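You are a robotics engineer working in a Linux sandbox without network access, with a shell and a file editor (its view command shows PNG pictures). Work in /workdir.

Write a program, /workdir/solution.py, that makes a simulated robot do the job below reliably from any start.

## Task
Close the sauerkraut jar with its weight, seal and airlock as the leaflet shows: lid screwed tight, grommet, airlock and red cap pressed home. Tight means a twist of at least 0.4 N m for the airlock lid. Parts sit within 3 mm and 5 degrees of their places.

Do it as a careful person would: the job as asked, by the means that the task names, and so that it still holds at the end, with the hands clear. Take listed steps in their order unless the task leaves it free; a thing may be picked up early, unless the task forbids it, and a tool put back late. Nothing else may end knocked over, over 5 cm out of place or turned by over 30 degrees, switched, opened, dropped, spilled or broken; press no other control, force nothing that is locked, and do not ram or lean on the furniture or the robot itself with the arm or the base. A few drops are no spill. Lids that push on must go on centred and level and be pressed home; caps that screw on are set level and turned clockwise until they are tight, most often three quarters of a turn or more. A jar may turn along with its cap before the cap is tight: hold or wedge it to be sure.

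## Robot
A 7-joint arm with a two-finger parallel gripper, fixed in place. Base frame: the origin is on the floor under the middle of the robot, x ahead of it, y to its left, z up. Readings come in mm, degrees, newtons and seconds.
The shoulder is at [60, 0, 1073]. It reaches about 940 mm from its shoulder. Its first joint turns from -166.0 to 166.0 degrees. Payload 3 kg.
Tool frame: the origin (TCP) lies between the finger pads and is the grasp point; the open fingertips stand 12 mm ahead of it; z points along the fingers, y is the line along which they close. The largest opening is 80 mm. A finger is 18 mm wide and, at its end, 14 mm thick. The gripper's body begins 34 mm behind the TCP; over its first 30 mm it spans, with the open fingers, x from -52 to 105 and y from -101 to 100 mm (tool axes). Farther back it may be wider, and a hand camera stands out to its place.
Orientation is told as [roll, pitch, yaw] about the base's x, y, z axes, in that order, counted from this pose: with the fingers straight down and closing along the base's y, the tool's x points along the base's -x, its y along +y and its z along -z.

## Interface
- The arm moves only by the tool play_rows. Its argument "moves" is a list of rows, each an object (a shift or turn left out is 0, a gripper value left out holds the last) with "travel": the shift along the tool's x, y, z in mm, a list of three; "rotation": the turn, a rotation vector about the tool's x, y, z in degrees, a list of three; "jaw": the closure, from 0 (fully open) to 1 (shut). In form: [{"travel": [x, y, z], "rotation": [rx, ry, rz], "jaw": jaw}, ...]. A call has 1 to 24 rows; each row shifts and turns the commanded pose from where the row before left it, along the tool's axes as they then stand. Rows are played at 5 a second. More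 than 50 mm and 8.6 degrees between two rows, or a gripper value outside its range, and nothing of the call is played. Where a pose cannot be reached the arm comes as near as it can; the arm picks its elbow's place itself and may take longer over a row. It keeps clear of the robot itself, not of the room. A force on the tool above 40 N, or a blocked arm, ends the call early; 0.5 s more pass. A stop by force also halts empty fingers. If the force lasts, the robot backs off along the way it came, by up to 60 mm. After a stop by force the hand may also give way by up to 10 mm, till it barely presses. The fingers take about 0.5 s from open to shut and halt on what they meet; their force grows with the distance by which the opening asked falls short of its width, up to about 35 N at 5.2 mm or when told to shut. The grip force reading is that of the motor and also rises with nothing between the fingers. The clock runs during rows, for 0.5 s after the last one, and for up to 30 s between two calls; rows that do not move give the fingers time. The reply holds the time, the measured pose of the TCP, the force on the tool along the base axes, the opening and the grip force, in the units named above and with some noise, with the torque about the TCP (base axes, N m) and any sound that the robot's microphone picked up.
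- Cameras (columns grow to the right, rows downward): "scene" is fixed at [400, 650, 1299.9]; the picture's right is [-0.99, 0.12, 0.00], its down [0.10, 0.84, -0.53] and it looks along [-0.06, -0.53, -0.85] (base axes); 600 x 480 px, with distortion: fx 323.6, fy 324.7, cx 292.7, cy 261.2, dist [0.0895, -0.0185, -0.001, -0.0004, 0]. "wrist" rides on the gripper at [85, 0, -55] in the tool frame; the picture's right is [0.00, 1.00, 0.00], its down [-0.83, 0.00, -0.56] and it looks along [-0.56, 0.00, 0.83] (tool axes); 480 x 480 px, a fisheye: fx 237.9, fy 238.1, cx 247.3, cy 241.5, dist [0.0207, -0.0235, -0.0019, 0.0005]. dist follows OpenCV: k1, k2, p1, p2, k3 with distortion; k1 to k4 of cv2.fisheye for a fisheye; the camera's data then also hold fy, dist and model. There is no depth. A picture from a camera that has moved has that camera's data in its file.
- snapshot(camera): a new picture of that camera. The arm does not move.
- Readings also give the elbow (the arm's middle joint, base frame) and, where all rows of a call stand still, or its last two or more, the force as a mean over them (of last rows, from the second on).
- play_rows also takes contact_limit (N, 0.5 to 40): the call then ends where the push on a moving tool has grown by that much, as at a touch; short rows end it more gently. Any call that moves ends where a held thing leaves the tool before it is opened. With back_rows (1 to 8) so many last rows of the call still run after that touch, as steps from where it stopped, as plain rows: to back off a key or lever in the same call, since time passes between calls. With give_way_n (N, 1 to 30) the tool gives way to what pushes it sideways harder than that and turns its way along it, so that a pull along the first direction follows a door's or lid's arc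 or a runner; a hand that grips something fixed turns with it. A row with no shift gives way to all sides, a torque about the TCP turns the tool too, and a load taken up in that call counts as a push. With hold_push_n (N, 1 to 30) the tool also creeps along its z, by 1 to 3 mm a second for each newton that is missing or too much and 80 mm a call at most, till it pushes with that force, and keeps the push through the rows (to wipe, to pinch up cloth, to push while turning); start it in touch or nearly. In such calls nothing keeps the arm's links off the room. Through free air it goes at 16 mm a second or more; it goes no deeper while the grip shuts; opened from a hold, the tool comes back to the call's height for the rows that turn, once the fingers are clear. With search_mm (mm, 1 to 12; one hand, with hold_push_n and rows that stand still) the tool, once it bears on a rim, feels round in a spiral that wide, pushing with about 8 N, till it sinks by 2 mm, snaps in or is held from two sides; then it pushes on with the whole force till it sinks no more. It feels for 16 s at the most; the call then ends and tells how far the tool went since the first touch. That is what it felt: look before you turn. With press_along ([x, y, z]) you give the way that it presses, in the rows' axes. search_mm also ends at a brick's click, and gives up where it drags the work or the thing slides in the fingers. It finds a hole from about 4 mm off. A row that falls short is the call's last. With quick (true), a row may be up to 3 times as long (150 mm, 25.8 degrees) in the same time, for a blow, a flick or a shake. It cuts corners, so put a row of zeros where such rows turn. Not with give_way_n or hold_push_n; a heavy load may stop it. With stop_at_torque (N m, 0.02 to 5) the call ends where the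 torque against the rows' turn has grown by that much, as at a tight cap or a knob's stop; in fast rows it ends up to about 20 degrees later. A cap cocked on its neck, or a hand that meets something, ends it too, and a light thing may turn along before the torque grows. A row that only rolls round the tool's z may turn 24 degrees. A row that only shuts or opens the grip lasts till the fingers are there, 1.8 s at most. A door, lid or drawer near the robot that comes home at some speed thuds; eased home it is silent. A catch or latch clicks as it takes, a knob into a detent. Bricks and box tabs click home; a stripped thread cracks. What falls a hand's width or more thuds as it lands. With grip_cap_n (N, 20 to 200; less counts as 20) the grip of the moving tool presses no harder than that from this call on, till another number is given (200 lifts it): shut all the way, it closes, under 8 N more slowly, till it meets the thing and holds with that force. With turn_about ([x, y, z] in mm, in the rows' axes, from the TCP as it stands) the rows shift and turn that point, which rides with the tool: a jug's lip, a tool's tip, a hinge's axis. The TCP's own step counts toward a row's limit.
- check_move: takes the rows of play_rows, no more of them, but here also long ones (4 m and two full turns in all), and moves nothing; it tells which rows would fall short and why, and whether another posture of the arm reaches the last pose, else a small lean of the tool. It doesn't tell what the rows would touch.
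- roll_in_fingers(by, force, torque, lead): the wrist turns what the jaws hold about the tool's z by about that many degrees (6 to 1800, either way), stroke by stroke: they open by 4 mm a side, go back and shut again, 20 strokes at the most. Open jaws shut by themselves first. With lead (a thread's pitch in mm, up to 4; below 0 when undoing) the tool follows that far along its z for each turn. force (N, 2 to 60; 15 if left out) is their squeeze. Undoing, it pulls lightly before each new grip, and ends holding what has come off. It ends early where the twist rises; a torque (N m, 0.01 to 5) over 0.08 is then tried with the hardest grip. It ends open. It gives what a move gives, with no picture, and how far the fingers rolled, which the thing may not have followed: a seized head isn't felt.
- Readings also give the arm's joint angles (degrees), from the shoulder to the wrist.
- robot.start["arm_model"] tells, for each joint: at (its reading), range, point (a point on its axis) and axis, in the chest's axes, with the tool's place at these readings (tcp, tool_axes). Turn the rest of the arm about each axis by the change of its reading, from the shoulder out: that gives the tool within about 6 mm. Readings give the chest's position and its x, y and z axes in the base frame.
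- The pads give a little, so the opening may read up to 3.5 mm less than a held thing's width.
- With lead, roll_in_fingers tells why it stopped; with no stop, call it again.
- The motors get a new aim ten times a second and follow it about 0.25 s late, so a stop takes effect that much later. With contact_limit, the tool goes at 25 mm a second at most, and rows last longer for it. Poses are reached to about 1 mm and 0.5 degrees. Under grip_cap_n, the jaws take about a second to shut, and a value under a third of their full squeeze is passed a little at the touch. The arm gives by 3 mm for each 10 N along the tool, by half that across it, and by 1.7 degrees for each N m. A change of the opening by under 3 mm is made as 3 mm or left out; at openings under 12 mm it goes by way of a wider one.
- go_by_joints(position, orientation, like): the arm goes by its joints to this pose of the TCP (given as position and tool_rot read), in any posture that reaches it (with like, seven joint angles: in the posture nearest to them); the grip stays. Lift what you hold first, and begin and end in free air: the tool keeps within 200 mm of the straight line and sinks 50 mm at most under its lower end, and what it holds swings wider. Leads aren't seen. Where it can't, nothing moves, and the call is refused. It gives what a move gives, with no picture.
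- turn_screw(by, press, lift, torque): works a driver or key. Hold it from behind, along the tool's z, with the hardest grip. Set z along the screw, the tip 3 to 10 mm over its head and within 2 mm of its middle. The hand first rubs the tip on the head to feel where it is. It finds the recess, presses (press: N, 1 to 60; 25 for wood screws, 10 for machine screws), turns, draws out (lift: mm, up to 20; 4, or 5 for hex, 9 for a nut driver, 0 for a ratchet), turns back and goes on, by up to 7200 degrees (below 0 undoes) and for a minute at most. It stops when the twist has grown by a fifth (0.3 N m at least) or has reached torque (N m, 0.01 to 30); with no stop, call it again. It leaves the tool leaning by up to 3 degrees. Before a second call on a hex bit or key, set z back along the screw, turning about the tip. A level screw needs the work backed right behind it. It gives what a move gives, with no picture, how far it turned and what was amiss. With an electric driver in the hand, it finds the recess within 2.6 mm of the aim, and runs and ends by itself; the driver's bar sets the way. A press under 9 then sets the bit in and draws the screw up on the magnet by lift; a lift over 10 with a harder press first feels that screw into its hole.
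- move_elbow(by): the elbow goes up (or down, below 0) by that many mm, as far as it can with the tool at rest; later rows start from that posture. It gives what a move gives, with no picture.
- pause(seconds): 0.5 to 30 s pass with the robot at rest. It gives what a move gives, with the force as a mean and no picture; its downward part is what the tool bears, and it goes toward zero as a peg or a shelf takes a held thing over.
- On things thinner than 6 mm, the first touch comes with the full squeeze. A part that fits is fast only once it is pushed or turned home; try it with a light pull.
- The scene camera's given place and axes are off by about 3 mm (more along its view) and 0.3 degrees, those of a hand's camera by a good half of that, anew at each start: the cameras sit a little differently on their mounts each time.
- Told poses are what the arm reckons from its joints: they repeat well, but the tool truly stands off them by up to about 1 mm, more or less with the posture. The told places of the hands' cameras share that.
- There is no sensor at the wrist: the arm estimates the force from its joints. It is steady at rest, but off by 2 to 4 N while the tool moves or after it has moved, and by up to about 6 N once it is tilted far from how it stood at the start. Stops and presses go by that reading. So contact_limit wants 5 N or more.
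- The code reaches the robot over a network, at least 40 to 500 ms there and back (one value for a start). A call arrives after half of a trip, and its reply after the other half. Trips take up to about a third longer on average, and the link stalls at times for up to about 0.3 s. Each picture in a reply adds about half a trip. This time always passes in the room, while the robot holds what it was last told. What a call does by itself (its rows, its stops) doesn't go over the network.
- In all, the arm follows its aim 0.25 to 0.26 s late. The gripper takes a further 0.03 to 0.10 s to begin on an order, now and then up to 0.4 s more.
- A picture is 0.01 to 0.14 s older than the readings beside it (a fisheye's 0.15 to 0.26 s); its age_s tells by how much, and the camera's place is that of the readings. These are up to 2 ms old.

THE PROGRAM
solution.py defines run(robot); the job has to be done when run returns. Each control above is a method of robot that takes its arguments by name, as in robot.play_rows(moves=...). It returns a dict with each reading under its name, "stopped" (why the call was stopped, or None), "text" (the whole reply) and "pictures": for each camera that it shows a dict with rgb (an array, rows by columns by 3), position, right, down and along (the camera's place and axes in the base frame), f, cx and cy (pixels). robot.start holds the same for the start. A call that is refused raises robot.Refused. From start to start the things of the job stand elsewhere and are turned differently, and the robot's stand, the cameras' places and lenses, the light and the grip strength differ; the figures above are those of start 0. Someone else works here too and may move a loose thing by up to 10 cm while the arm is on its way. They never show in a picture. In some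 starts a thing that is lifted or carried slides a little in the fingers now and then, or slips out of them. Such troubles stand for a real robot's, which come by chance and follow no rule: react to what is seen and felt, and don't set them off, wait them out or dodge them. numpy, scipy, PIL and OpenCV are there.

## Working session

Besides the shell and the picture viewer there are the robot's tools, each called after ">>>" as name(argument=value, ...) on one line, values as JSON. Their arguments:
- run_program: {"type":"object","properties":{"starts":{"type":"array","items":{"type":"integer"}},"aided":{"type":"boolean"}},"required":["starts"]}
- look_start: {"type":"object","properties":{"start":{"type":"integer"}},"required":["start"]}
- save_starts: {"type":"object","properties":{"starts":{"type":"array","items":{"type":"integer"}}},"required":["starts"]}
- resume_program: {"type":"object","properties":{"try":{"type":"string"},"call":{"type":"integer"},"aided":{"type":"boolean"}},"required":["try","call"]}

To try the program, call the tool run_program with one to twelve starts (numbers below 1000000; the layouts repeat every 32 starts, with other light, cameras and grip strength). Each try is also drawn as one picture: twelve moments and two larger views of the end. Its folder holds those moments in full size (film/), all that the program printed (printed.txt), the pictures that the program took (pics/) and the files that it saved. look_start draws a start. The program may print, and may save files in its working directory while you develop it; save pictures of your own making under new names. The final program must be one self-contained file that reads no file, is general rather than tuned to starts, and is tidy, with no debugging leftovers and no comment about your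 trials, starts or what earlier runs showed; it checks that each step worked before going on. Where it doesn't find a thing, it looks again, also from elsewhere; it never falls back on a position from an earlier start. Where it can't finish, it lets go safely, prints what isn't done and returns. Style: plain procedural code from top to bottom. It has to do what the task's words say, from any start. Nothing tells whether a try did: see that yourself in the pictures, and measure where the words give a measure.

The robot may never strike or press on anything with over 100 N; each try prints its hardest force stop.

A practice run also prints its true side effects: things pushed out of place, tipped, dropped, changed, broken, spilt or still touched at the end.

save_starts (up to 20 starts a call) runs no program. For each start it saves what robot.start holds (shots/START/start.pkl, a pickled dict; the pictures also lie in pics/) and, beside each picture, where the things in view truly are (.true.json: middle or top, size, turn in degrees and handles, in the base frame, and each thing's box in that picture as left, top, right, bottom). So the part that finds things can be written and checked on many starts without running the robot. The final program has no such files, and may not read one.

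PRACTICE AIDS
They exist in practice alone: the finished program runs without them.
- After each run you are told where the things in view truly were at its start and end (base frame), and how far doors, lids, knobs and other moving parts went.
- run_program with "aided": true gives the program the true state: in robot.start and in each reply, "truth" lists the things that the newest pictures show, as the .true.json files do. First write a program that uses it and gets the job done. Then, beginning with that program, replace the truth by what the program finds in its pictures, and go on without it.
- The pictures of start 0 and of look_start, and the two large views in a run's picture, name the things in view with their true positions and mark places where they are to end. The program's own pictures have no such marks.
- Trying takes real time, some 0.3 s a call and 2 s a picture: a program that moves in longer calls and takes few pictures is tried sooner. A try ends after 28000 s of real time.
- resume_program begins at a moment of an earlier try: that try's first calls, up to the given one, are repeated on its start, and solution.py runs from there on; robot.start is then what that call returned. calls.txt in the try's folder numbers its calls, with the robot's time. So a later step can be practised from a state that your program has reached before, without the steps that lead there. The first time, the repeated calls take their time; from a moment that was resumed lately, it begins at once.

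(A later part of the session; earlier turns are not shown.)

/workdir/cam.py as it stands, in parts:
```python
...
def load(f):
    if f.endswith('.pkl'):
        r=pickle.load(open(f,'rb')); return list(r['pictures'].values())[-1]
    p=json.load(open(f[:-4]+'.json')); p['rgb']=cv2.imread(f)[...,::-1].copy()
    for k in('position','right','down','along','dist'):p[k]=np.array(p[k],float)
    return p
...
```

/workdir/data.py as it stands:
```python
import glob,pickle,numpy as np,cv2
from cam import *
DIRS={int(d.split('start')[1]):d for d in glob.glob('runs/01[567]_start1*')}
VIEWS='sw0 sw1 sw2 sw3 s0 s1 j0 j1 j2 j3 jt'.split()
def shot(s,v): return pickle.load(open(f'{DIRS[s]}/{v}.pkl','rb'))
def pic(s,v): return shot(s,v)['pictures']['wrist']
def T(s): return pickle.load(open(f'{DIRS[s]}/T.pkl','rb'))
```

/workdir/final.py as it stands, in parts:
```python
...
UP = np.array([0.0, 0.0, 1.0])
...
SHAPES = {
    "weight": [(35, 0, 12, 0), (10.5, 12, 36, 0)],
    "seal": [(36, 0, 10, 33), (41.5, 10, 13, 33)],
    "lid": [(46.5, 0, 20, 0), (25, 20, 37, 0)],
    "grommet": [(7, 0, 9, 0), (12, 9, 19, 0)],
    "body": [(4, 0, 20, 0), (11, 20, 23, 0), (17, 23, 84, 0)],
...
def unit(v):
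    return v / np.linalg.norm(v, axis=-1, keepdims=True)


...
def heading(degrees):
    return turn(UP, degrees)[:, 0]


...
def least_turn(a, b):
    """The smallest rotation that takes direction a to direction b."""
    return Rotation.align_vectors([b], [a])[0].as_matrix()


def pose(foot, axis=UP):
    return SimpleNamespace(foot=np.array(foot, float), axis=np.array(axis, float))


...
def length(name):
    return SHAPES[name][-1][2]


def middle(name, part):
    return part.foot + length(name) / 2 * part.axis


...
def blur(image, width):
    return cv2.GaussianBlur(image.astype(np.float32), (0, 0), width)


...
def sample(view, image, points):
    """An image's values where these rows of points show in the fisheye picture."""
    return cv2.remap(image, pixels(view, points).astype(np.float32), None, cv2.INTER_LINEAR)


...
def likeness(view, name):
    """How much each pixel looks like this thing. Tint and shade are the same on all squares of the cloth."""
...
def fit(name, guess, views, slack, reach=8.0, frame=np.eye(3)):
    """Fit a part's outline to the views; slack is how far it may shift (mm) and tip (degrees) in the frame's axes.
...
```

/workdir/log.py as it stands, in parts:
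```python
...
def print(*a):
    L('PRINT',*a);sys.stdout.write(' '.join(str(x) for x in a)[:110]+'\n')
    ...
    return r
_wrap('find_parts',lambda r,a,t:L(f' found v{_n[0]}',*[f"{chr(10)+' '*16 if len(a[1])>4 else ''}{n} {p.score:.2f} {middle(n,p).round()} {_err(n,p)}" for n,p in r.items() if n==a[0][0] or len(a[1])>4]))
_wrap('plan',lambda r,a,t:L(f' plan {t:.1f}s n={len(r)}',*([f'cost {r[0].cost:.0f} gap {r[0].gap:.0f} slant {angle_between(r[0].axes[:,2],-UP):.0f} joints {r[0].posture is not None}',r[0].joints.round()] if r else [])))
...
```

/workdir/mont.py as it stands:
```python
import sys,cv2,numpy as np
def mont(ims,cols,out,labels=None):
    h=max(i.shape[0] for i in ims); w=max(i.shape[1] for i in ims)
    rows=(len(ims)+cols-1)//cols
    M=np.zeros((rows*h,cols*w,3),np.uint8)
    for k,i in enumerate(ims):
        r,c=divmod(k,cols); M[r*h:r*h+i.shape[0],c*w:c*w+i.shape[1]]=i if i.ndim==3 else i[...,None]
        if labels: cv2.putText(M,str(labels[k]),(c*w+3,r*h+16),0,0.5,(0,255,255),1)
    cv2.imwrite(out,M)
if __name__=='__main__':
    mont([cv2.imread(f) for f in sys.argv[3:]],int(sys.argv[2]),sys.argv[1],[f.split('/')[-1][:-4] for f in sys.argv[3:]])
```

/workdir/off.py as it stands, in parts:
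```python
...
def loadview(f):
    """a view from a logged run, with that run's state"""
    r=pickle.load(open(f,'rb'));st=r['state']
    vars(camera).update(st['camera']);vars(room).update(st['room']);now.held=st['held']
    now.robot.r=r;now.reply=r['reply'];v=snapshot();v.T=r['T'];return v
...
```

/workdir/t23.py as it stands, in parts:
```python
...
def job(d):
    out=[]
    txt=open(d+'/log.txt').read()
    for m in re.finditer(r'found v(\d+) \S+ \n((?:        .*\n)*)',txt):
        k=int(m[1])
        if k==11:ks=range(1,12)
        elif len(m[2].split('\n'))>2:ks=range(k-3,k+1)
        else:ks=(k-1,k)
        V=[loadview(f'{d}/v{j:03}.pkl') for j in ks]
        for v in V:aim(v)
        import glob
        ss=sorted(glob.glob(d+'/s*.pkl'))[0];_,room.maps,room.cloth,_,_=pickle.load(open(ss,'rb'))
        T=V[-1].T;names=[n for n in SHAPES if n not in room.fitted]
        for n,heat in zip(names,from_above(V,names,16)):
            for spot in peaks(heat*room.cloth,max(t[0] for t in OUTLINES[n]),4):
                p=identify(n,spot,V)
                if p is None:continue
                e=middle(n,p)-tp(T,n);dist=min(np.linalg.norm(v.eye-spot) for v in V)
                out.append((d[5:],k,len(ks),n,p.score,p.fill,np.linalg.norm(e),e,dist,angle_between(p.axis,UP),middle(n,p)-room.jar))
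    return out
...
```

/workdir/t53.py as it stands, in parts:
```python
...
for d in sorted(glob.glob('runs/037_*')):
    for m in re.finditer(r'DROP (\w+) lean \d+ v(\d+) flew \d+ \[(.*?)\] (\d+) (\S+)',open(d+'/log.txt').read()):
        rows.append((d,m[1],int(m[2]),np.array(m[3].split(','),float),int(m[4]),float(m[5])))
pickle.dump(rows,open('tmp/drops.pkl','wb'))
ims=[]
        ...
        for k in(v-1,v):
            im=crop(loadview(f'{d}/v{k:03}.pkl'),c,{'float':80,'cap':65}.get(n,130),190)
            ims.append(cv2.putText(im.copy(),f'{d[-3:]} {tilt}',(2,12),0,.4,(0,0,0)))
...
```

View /workdir/tmp/a.png

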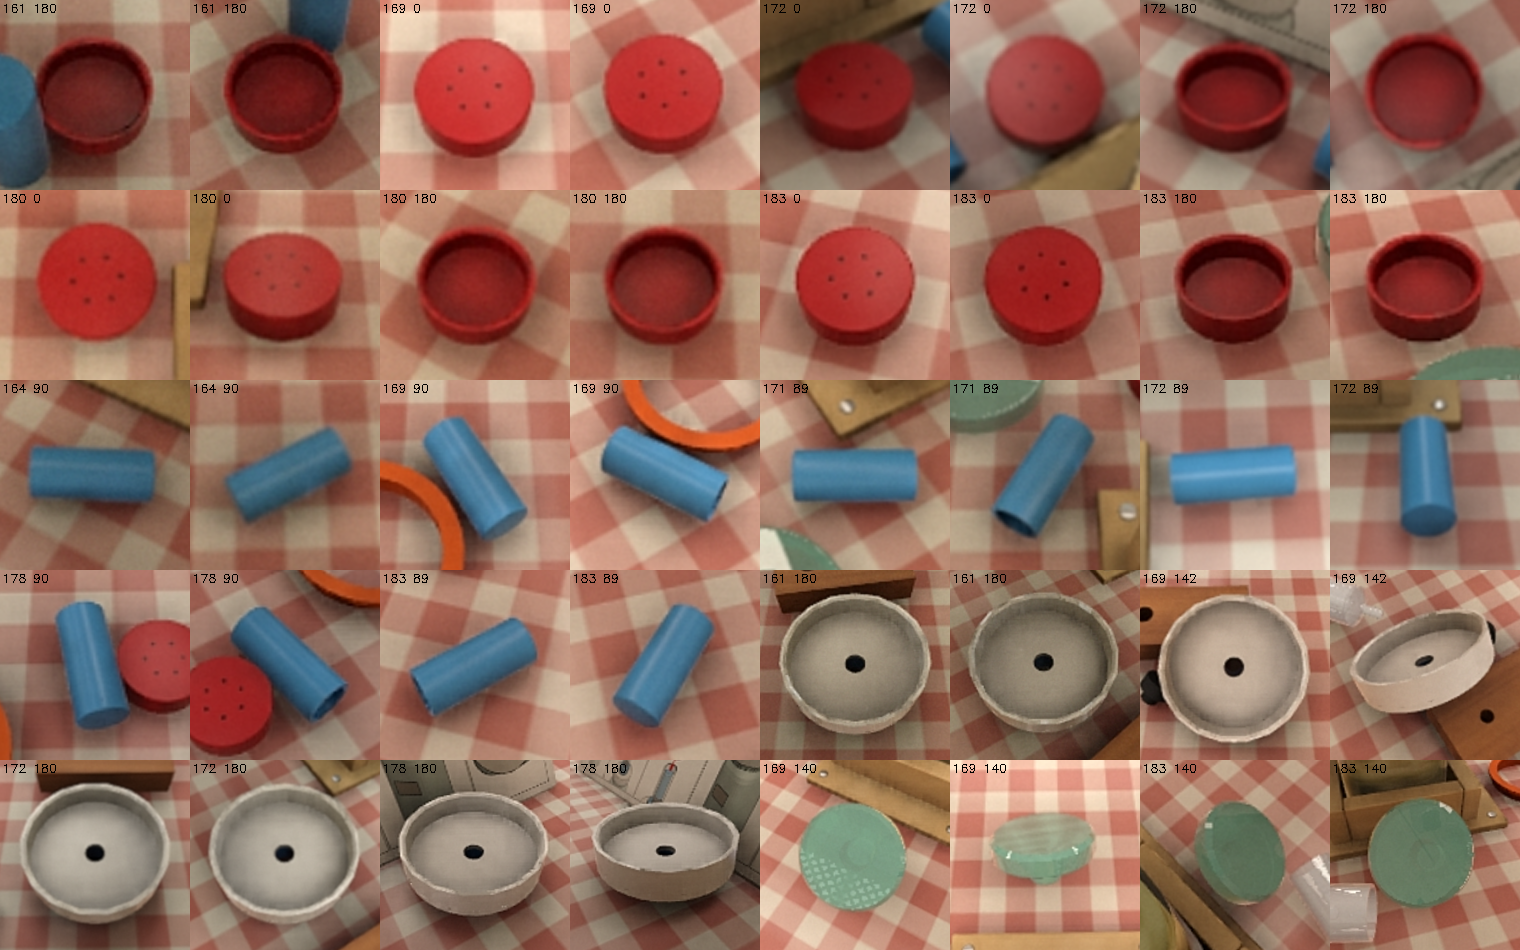

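```bash
cd /workdir && cat > t54.py <<'E'
from off import *
import re,glob
def spread(view,centre,normal,radius):
    around=np.linspace(0,2*np.pi,24,endpoint=False)
    ring=np.column_stack([np.cos(around),np.sin(around),0*around])@least_turn(UP,normal).T
    pts=centre+np.linspace(.15,.85,8)[:,None,None]*radius*ring
    b=np.log(sample(view,blur(view.picture['rgb'].max(axis=-1),.5),pts)+6)
    l=sample(view,likeness(view,name),pts)>.5
    if l.mean()<.5:return np.nan,np.nan
    side=centre-normal*np.linspace(3,10,4)[:,None,None]+radius*ring
    vis=(ring@unit(view.eye-centre)>.1)
    s=np.log(sample(view,blur(view.picture['rgb'].max(axis=-1),.5),side)+6)[:,vis]
    return np.subtract(*np.percentile(b[l],[90,10])),(np.percentile(s,80)-np.percentile(b[l],25)) if vis.any() else np.nan
def show(tag,name_,V,c,tilt):
    global name;name=name_
    axes=[UP] if tilt in(0,180) else [heading(y) for y in range(0,180,30)]
    fits=[fit(name,pose(c-length(name)/2*a,a),V,(3,3,1,0,0,20),6) for a in axes]
    p=max(fits,key=lambda p:p.score);p=fit(name,p,V,(2,2,.3,0,0,5),3)
    out=[]
    for k,v in enumerate(V):
        for sign in(-1,1):
            end=middle(name,p)+sign*length(name)/2*p.axis;f=sign*p.axis@unit(v.eye-end)
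            if f>.12:out.append(f'v{k} end{sign:+d} f {f:.2f} %.2f %.2f'%spread(v,end,sign*p.axis,SHAPES[name][0][0]))
    print(tag,name,tilt,f'{p.score:.2f}',' | '.join(out))
for d,n,v,c,tilt,yaw in sorted(pickle.load(open('tmp/drops.pkl','rb')),key=lambda r:(r[1],r[4])):
    if n in('cap','float'):show(d[-3:],n,[loadview(f'{d}/v{k:03}.pkl') for k in(v-1,v)],c,tilt)
for d in sorted(glob.glob('runs/029_*')):
    s=open(d+'/log.txt').read()
    for n in('float','cap'):
        m=re.findall(r'found v(\d+) '+n+r' \S+ \[(.*?)\]',s)[-1];v=int(m[0])
        show(d[-3:],n,[loadview(f'{d}/v{k:03}.pkl') for k in(v-1,v)],np.array(m[1].split(),float),0)
E
OMP_NUM_THREADS=1 python t54.py
```

```text
169 cap 0 0.80 v0 end+1 f 0.89 0.04 -0.10 | v1 end+1 f 0.88 0.06 -0.15
172 cap 0 0.60 v0 end+1 f 0.73 0.19 -0.16 | v1 end+1 f 0.93 0.19 -0.42
180 cap 0 0.71 v0 end+1 f 0.97 0.07 -0.08 | v1 end+1 f 0.73 0.05 -0.37
183 cap 0 0.82 v0 end+1 f 0.88 0.09 -0.12 | v1 end+1 f 0.88 0.08 -0.11
161 cap 180 0.69 v0 end+1 f 0.89 0.51 0.29 | v1 end+1 f 0.89 0.47 0.38
172 cap 180 0.82 v0 end+1 f 0.73 0.78 0.21 | v1 end+1 f 0.97 0.37 0.27
180 cap 180 0.85 v0 end+1 f 0.88 0.42 0.23 | v1 end+1 f 0.88 0.51 0.31
183 cap 180 0.84 v0 end+1 f 0.73 0.83 0.23 | v1 end+1 f 0.73 0.81 0.20
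161 float 0 0.81 v0 end+1 f 0.86 0.08 -0.23 | v1 end+1 f 0.86 0.04 -0.14
161 float 0 0.78 v0 end+1 f 0.86 0.09 -0.24 | v1 end+1 f 0.86 0.04 -0.23
180 float 0 0.80 v0 end+1 f 0.85 0.05 -0.12 | v1 end+1 f 0.86 0.07 -0.11
183 float 0 0.84 v0 end+1 f 0.86 0.07 -0.21 | v1 end+1 f 0.68 0.03 -0.24
171 float 89 0.87 v1 end-1 f 0.28 0.66 1.09
172 float 89 0.88 v1 end+1 f 0.59 0.30 0.59
183 float 89 0.88 v1 end+1 f 0.28 0.20 0.55
164 float 90 0.82 
169 float 90 0.84 v0 end-1 f 0.27 0.14 0.45
178 float 90 0.87 v0 end+1 f 0.34 0.15 0.63 | v1 end-1 f 0.21 0.43 0.91
171 float 0 0.88 v0 end+1 f 0.86 0.04 -0.20 | v1 end+1 f 0.86 0.07 -0.15
171 cap 0 0.75 v0 end+1 f 0.89 0.04 -0.17 | v1 end+1 f 0.72 0.07 -0.29
172 float 0 0.82 v0 end+1 f 0.68 0.06 -0.22 | v1 end+1 f 0.97 0.09 -0.14
172 cap 0 0.77 v0 end+1 f 0.89 0.08 -0.23 | v1 end+1 f 0.89 0.10 -0.14
173 float 0 0.82 v0 end+1 f 0.97 0.04 -0.01 | v1 end+1 f 0.44 0.07 -0.36
173 cap 0 0.70 v0 end+1 f 0.89 0.06 -0.14 | v1 end+1 f 0.89 0.05 -0.15
175 float 0 0.83 v0 end+1 f 0.85 0.03 -0.12 | v1 end+1 f 0.85 0.08 -0.21
175 cap 0 0.85 v0 end+1 f 0.88 0.05 -0.12 | v1 end+1 f 0.88 0.07 -0.18
176 float 0 0.73 v0 end+1 f 0.97 0.06 -0.15 | v1 end+1 f 0.67 0.04 -0.29
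176 cap 0 0.82 v0 end+1 f 0.88 0.04 -0.10 | v1 end+1 f 0.88 0.07 -0.17
178 float 0 0.87 v0 end+1 f 0.85 0.06 -0.12 | v1 end+1 f 0.85 0.08 -0.27
178 cap 0 0.85 v0 end+1 f 0.88 0.04 -0.19 | v1 end+1 f 0.88 0.08 -0.12
179 float 0 0.87 v0 end+1 f 0.86 0.04 -0.26 | v1 end+1 f 0.86 0.11 -0.20
179 cap 0 0.71 v0 end+1 f 0.89 0.07 -0.16 | v1 end+1 f 0.89 0.09 -0.23
180 float 0 0.85 v0 end+1 f 0.85 0.06 -0.23 | v1 end+1 f 0.85 0.04 -0.13
180 cap 0 0.78 v0 end+1 f 0.97 0.04 -0.15 | v1 end+1 f 0.72 0.07 -0.23
181 float 0 0.71 v0 end+1 f 0.68 0.11 -0.22 | v1 end+1 f 0.97 0.05 -0.27
181 cap 0 0.83 v0 end+1 f 0.88 0.05 -0.13 | v1 end+1 f 0.89 0.05 -0.08
182 float 0 0.78 v0 end+1 f 0.86 0.08 -0.19 | v1 end+1 f 0.91 0.04 -0.17
182 cap 0 0.76 v0 end+1 f 0.89 0.06 -0.21 | v1 end+1 f 0.74 0.05 -0.32
183 float 0 0.82 v0 end+1 f 0.86 0.05 -0.19 | v1 end+1 f 0.86 0.05 -0.14
183 cap 0 0.77 v0 end+1 f 0.88 0.09 -0.15 | v1 end+1 f 0.88 0.07 -0.14
184 float 0 0.78 v0 end+1 f 0.86 0.06 -0.16 | v1 end+1 f 0.86 0.07 -0.14
184 cap 0 0.74 v0 end+1 f 0.89 0.06 -0.23 | v1 end+1 f 0.88 0.06 -0.17
```

```bash
cd /workdir && wc -l p1_base.py p2_plan.py p3_vision.py p4_steps.py log.py && cat build.sh && cat p1_base.py
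```

```text
  142 p1_base.py
  259 p2_plan.py
  370 p3_vision.py
  543 p4_steps.py
   74 log.py
 1388 total
cd /workdir; cat p1_base.py p2_plan.py p3_vision.py p4_steps.py > final.py
if [ "$1" = final ]; then cp final.py solution.py; else cat final.py log.py $1 > solution.py; fi; python -c "import solution"
"""Close the sauerkraut jar: weight, seal, lid, grommet, airlock body, float, cap.

Lengths are in mm, angles in degrees, forces in N; positions are in the base frame.
"""
from itertools import product
from types import SimpleNamespace

import cv2
import numpy as np
from scipy.spatial.transform import Rotation

TABLE = 740.0
TRAVEL = 1100.0
UP = np.array([0.0, 0.0, 1.0])
TOOL_DOWN = np.diag([-1.0, 1.0, -1.0])
MAP_CORNER, MAP_CELL, MAP_SIZE = np.array([-500.0, -700.0]), 4.0, 475
RIM = 176.0

# Each part as coaxial tubes: outer radius, bottom, top, inner radius.
SHAPES = {
    "weight": [(35, 0, 12, 0), (10.5, 12, 36, 0)],
    "seal": [(36, 0, 10, 33), (41.5, 10, 13, 33)],
    "lid": [(46.5, 0, 20, 0), (25, 20, 37, 0)],
    "grommet": [(7, 0, 9, 0), (12, 9, 19, 0)],
    "body": [(4, 0, 20, 0), (11, 20, 23, 0), (17, 23, 84, 0)],
    "float": [(11, 0, 50, 0)],
    "cap": [(20, 0, 13, 0)],
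}
# Where the fingertips go, measured from the part's foot, and the opening at which they hold it.
GRIPS = {"weight": (24, 21.5), "seal": (8.5, 7.5), "lid": (24, 49), "grommet": (11, 22.5),
         "body": (44, 33), "float": (41, 21), "cap": (1.5, 38.5)}
# The height above the table at which each part's foot belongs.
SEATS = {"weight": 126.0, "seal": 166.0, "lid": 162.5, "grommet": 191.5, "body": 192.0, "float": 218.0, "cap": 266.5}
# The heights of the foot when the part is let go, and when it has missed its opening and stands on the rim.
RESTS = {"weight": (126, 176), "seal": (166, 176), "lid": (171, 180), "grommet": (191.5, 199.5),
         "body": (193, 210.5), "float": (235, 276), "cap": (267.5, 276)}
# When a part counts as put on: the least score, and how far aside, how high and how tilted it may be.
LEEWAY = {"weight": (0.35, 2, 8, 8), "seal": (0.45, 3, 4, 5), "lid": (0.45, 4, 14, 7), "grommet": (0.4, 3, 9, 12),
          "body": (0.3, 5, 8, 10), "float": (0.4, 5, 8, 10), "cap": (0.4, 4, 9, 15)}
PUSH_FITS = ["grommet", "body", "cap"]

now = SimpleNamespace(robot=None, reply=None, held=None, gripped=None, taken=None, snaps=0)
arm = SimpleNamespace()
dice = np.random.default_rng(0)
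camera = SimpleNamespace(mount=None, cream=None, error=np.zeros(6))
room = SimpleNamespace(parts={}, jar=None, jar_yaw=0.0, fitted=[], maps=[], cloth=None)


class Trouble(Exception):
    """A step went wrong in a way that another attempt may put right."""


# ---------------------------------------------------------------- geometry

def unit(v):
    return v / np.linalg.norm(v, axis=-1, keepdims=True)


def turn(axis, degrees):
    return Rotation.from_rotvec(np.radians(degrees) * np.asarray(axis, float)).as_matrix()


def heading(degrees):
    return turn(UP, degrees)[:, 0]


def azimuth(v):
    return np.degrees(np.arctan2(v[1], v[0]))


def angle_between(a, b):
    return np.degrees(np.arccos(np.clip(a @ b, -1, 1)))


def least_turn(a, b):
    """The smallest rotation that takes direction a to direction b."""
    return Rotation.align_vectors([b], [a])[0].as_matrix()


def pose(foot, axis=UP):
    return SimpleNamespace(foot=np.array(foot, float), axis=np.array(axis, float))


def columns(rows):
    return [np.array(column) for column in zip(*rows)]


def length(name):
    return SHAPES[name][-1][2]


def middle(name, part):
    return part.foot + length(name) / 2 * part.axis


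def seat(name):
    return pose(room.jar + SEATS[name] * UP)


def tool_axes(yaw, lean=0.0):
    """Fingers down, camera looking toward yaw; a positive lean points the fingers that way too."""
    return turn(UP, yaw) @ turn([0, 1, 0], -lean) @ TOOL_DOWN


# ---------------------------------------------------------------- moving

def act(call, **arguments):
    """Call the robot. A push fit snaps as it takes and pops as it lets go, so the sounds tell how many hold."""
    now.reply = getattr(now.robot, call)(**arguments)
    heard = now.reply.get("heard") or ""
    now.snaps += heard.count("snap") - heard.count("pop")
    return now.reply


def tool_pose():
    told = Rotation.from_euler("xyz", now.reply["tool_rot"], degrees=True).as_matrix()
    return np.array(now.reply["position"], float), told @ TOOL_DOWN


def move(goal, axes=None, step=40.0, **limits):
    """Go straight to a pose. Returns why the arm stopped early, or None."""
    place, old = tool_pose()
    spin = Rotation.from_matrix(old.T @ (old if axes is None else axes)).as_rotvec(degrees=True)
    count = int(np.ceil(max(1, np.linalg.norm(goal - place) / step, np.linalg.norm(spin) / 8)))
    rows = []
    for k in range(count):
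        row_axes = old @ Rotation.from_rotvec(spin * k / count, degrees=True).as_matrix()
        rows.append({"travel": (row_axes.T @ (goal - place) / count).tolist(),
                     "rotation": (spin / count).tolist()})
    for k in range(0, count, 24):
        if act("play_rows", moves=rows[k:k + 24], **limits)["stopped"]:
            return now.reply["stopped"]
    return None


def rise(height, **limits):
    return move(tool_pose()[0] + height * UP, **limits)


def set_jaws(opening, **limits):
    act("play_rows", moves=[{"jaw": float(np.clip(1 - opening / 80, 0, 1))}], **limits)
    return now.reply["opening"]
```

```bash
cd /workdir && cat p2_plan.py
```

```text
# ---------------------------------------------------------------- the arm's model

def learn_arm(start):
    """Keep the joint axes, and cover the arm's links with balls that include a safety margin."""
    model, chest = start["arm_model"], np.array(start["chest position"])
    arm.at = np.array(model["at"])
    arm.low, arm.high = np.array(model["range"]).T
    arm.points, arm.axes = np.array(model["point"]) + chest, unit(np.array(model["axis"]))
    arm.tcp, arm.tool = np.array(model["tcp"]) + chest, np.array(model["tool_axes"]).T
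    elbow, wrist, flange = arm.points[[3, 4, 6]]
    forearm, hinge, spindle = arm.axes[4:]
    out = unit(np.cross(spindle, np.cross(flange - wrist, spindle)))
    balls = [(3, elbow + 50 * side * arm.axes[3], 60) for side in (-1, 1)]
    balls += [(4, wrist - back * forearm + side * hinge, radius) for back, side, radius in (
        (310, 0, 60), (250, 0, 58), (200, 20, 54), (160, 55, 42), (115, 80, 36), (60, 85, 42),
        (0, 80, 52), (0, 40, 52))]
    balls += [(5, wrist + far * out + down * spindle, 49) for far, down in (
        (0, 0), (45, 0), (88, -30), (88, 15), (88, 55))]
    arm.balls = [(link, centre, radius + 10) for link, centre, radius in balls]


def hand_balls(opening):
    """Rows of x, y, z, radius in the tool frame, margins included; the fingers come first."""
    balls = [(x, side * (opening / 2 + out), z, radius) for side in (-1, 1) for x, out, z, radius in (
        (-6, 3.5, 9, 3.5), (6, 3.5, 9, 3.5), (-6, 10.5, 9, 3.5), (6, 10.5, 9, 3.5),
        (-3, 7, 1, 7.5), (3, 7, 1, 7.5), (0, 8, -10, 10.5), (0, 14, -24, 14))]
    balls += [(0, y, -54, 25) for y in range(-81, 82, 27)]
    balls += [(0, y, -76, 36) for y in range(-70, 71, 35)]
    balls += [(-40, y, z, 17) for y in (-14, 14) for z in (-54, -80)]
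    balls += [(93, 0, -65, 29), (55, 0, -88, 17), (0, 0, -120, 52), (0, -62, -122, 36), (0, 70, -112, 30)]
    return np.array(balls, float)


def forward(joints):
    """Tool poses, and each link's motion since the start, for rows of joint angles."""
    axes, shift, links = np.tile(np.eye(3), (len(joints), 1, 1)), np.zeros((len(joints), 3)), []
    for j in range(7):
        step = turn(arm.axes[j], joints[:, j, None] - arm.at[j])
        shift = shift + np.einsum("nij,nj->ni", axes, arm.points[j] - step @ arm.points[j])
        axes = axes @ step
        links.append((axes, shift))
    return axes @ arm.tcp + shift, axes @ arm.tool, links


def inverse(places, axes, joints, rounds):
    """The nearest joint angles that give these poses, and the errors that remain."""
    for _ in range(rounds):
        at, facing, links = forward(joints)
        error = np.hstack([places - at, 200 * Rotation.from_matrix(axes @ facing.swapaxes(1, 2)).as_rotvec()])
        jacobian = np.zeros((len(joints), 6, 7))
        for j, (link_axes, shift) in enumerate(links):
            line = link_axes @ arm.axes[j]
            jacobian[:, :3, j] = np.cross(line, at - link_axes @ arm.points[j] - shift)
            jacobian[:, 3:, j] = 200 * line
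        pull = np.linalg.solve(jacobian @ jacobian.swapaxes(1, 2) + 100 * np.eye(6), error[..., None])
        change = np.degrees(jacobian.swapaxes(1, 2) @ pull)[..., 0]
        change /= np.maximum(1, abs(change).max(axis=1, keepdims=True) / 25)
        joints = np.clip(joints + change, arm.low + 3, arm.high - 3)
    return joints, np.linalg.norm(error, axis=1)


# ---------------------------------------------------------------- keeping clear

def solid(foot, axes, outer, low, high, inner=0, half=(0, 0)):
    """A tube, or with half sizes a box with round corners, along the third of its axes."""
    return foot, axes, outer, low, high, inner, np.array(half)


def solids_of(name, part):
    return [solid(part.foot, least_turn(UP, part.axis), *tube) for tube in SHAPES[name]]


def stack_top():
    return max([RIM] + [SEATS[name] + length(name) for name in room.fitted])


def obstacles(without=None, loose=True):
    """The parts, the jar and its holder."""
    parts = {**(room.parts if loose else {}), **{name: seat(name) for name in room.fitted}}
    solids = [piece for name, part in parts.items() if name != without for piece in solids_of(name, part)]
    if room.jar is not None:
        axes = turn(UP, room.jar_yaw)
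        solids += [solid(room.jar, axes, 0, 0, 8, half=(71, 84)), solid(room.jar, axes, 0, 0, 41, half=(62, 62)),
                   solid(room.jar, axes, 26, 0, 135, half=(19, 19)), solid(room.jar, axes, 54, 135, 150, 38),
                   solid(room.jar, axes, 43, 150, RIM, 38)]
    return solids


def gaps(points, solids, floor=TABLE):
    """Distances from points to the table, to these solids and to all that is on the map."""
    gap = points[..., 2] - floor
    for foot, axes, outer, low, high, inner, half in solids:
        local = (points - foot) @ axes
        radius = np.hypot(*np.moveaxis(np.maximum(abs(local[..., :2]) - half, 0), -1, 0))
        aside = np.maximum(radius - outer, inner - radius)
        beyond = np.maximum(low - local[..., 2], local[..., 2] - high)
        gap = np.minimum(gap, np.hypot(np.maximum(aside, 0), np.maximum(beyond, 0)))
    for distances, height, lean in room.maps:
        level = np.minimum(points[..., 2:] - TABLE, height)
        aside = distances[cell_of(points - level * lean)] / np.sqrt(1 + lean @ lean)
        gap = np.minimum(gap, np.hypot(aside, points[..., 2] - TABLE - level[..., 0]))
    return gap


def hand_gap(places, axes, balls, solids):
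    """The least room that the hand has at each pose. The fingers need less of it than the rest."""
    points = places[:, None] + balls[:, :3] @ axes.swapaxes(1, 2)
    points[:, :16] += UP
    gap = gaps(points, solids) - balls[:, 3]
    gap[:, :16] *= np.where(gap[:, :16] > 0, 6, 1)
    return gap.min(axis=1)


def descents(places, axes, balls, solids, hover, slanting):
    """For each pose, where to hover before it, and the least room that the hand has on its way down."""
    rises, rooms = [0 * places + hover * UP] + [-hover * axes[:, :, 2]] * slanting, []
    for rise in rises:
        path = [share * rise for share in np.linspace(0, 1, 10)] + [rise + up * UP for up in range(8, 240, 8)]
        rooms.append(np.min([hand_gap(places + shift, axes, balls, solids) for shift in path], axis=0))
    slanted = rooms[-1] > rooms[0] + 2
    return places + np.where(slanted[:, None], rises[-1], rises[0]), np.where(slanted, rooms[-1], rooms[0])


def wrist_gap(places, axes, solids):
    """A quick estimate of the room, or else the reach, that the wrist has to spare at each pose."""
    along, flange = axes[:, :, 2], places - 207 * axes[:, :, 2]
    wrist = flange + 88 * unit(np.cross(along, np.cross(arm.points[0] - flange, along)))
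    return np.minimum(gaps(wrist, solids) - 59, 717 - np.linalg.norm(wrist - arm.points[0], axis=1))


def arm_gap(joints, balls, solids):
    places, axes, links = forward(joints)
    points = np.stack([links[link][0] @ centre + links[link][1] for link, centre, _ in arm.balls], axis=1)
    gap = gaps(points, solids) - [radius for _, _, radius in arm.balls]
    return np.minimum(gap.min(axis=1), hand_gap(places, axes, balls, solids))


def follow(joints, places, axes, balls, solids, steps):
    """Try straight moves on the model: the joints at their ends, and the least room on the way."""
    first, facing, _ = forward(joints)
    spin = Rotation.from_matrix(axes @ facing.swapaxes(1, 2)).as_rotvec()
    least = np.where(np.linalg.norm(spin, axis=1) > np.radians(165), -100, np.inf)
    for share in np.arange(1, steps + 1) / steps:
        before = joints
        joints, error = inverse(first + share * (places - first),
                                Rotation.from_rotvec(share * spin).as_matrix() @ facing, joints, 4)
        failed = (error > 2) | (abs(joints - before).max(axis=1) > 35) | (joints[:, 3] < 28)
        least = np.minimum(least, np.where(failed, -100, arm_gap(joints, balls, solids)))
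    return joints, least


def overhead(places, axes):
    """Places at travelling height over these, drawn in toward the shoulder as far as the reach needs."""
    high = np.column_stack([places[:, :2], np.maximum(places[:, 2], TRAVEL)])
    wrist = high - 207 * axes[:, :, 2] - arm.points[0]
    flat = np.linalg.norm(wrist[:, :2], axis=1)
    most = np.sqrt(np.maximum(765 ** 2 - wrist[:, 2] ** 2, 1))
    high[:, :2] -= unit(wrist[:, :2]) * np.maximum(flat - most, 0)[:, None]
    return high


def tightness(gap):
    return 40 * np.exp(-np.maximum(gap, 0) / 8)


def best_few(costs, gap, count):
    order = np.argsort(costs + tightness(gap))
    return order[gap[order] > 0][:count]


def plan(poses, balls, solids, hover, slanting=False, most=70):
    """Routes from overhead down to poses given as (place, axes, cost), the best route first.

    Each pose is tried from the present posture, and from postures with the elbow swung aside.
    """
    if not poses:
        return []
    places, axes, costs = columns(poses)
    rough = costs + 3 * np.maximum(15 - wrist_gap(places, axes, solids), 0)
    hovers, room_left = places.copy(), hand_gap(places, axes, balls, solids)
    order = best_few(rough, room_left, 4 * most)
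    if len(order):
        hovers[order], room_left[order] = descents(places[order], axes[order], balls, solids, hover, slanting)
        order = order[best_few(rough[order], room_left[order], most)]
    if not len(order):
        return []
    present = np.array(now.reply["joint angles"])
    high = overhead(hovers[order], axes[order])
    direct, direct_gap = follow(np.tile(present, (len(order), 1)), high, axes[order], balls, solids, 14)
    swings = np.repeat([0, -35, 35, -70, 70], len(order))
    index = np.tile(order, 5)
    bearing = azimuth((places[index] - arm.points[0]).T)
    roll = (bearing - azimuth(axes[index, :, 1].T) + 90 + 225) % 360 - 225
    seeds = np.column_stack([bearing - 0.6 * swings, 0 * swings + 35, swings, 0 * swings + 90,
                             -0.6 * swings, 0 * swings + 55, roll])
    swung, error = inverse(np.tile(high, (5, 1)), axes[index], seeds, 25)
    swung_gap = np.where(error < 2, np.inf, -100)
    for share in np.linspace(0.1, 1, 8):
        between = present + share * (swung - present)
        sagging = forward(between)[0][:, 2] < min(TRAVEL, tool_pose()[0][2]) - 15
        swung_gap = np.minimum(swung_gap, np.where(sagging, -100, arm_gap(between, balls, solids)))
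    index = np.concatenate([order, index])
    top, least = np.vstack([direct, swung]), np.concatenate([direct_gap, swung_gap])
    by_joints = np.arange(len(top)) >= len(order)
    joints, gap = follow(top, hovers[index], axes[index], balls, solids, 10)
    joints, last_gap = follow(joints, places[index], axes[index], balls, solids, 3)
    least = np.min([least, gap, last_gap, room_left[index]], axis=0)
    slack = np.minimum(joints - arm.low, arm.high - joints).min(axis=1)
    total = (costs[index] + tightness(least) + 20 * np.exp(-slack / 10) + 4 * by_joints
             + 15 * np.exp(-(joints[:, 3] - 28) / 12) + 0.01 * abs(top - present).sum(axis=1)
             + 0.2 * np.maximum(abs(top[:, 2]) - 30, 0))
    return [SimpleNamespace(choice=index[k], place=places[index[k]], axes=axes[index[k]], cost=total[k],
                            posture=top[k] if by_joints[k] else None, hover=hovers[index[k]], gap=least[k], joints=joints[k])
            for k in np.argsort(total) if least[k] > 0]


def travel(goal, axes=None, **options):
    """Move through what should be free air. Returns whether the arm got there."""
    stopped = move(goal, axes, **options)
    if stopped:
        raise Trouble(stopped)
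    return np.linalg.norm(tool_pose()[0] - goal) < 5


def go_overhead():
    place, axes = tool_pose()
    if place[2] < TABLE + stack_top() + 40:
        travel(place + 40 * UP, step=15)
    if place[2] < TRAVEL - 5:
        travel(overhead(tool_pose()[0][None], axes[None])[0])


def swing_to(place, axes, posture):
    angles = Rotation.from_matrix(axes @ TOOL_DOWN).as_euler("xyz", degrees=True)
    try:
        act("go_by_joints", position=place.tolist(), orientation=angles.tolist(), like=posture.tolist())
    except now.robot.Refused:
        return False
    if now.reply["stopped"]:
        raise Trouble(now.reply["stopped"])
    return True


def take_route(routes):
    """Travel to the hovering place of the first of these routes that the arm manages."""
    for route in routes[:1] + [route for route in routes[1:] if route.posture is not None][:8]:
        high = overhead(route.hover[None], route.axes[None])[0]
        arrived = travel(high, route.axes) if route.posture is None else swing_to(high, route.axes, route.posture)
        if arrived and travel(route.hover, route.axes, step=40 if route.gap > 12 else 12):
            return route
        go_overhead()
    raise Trouble("there is no clear way")


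def go_to(poses, opening, hover=1.0, without=None):
    go_overhead()
    return take_route(plan(poses, hand_balls(opening), obstacles(without), hover))
```

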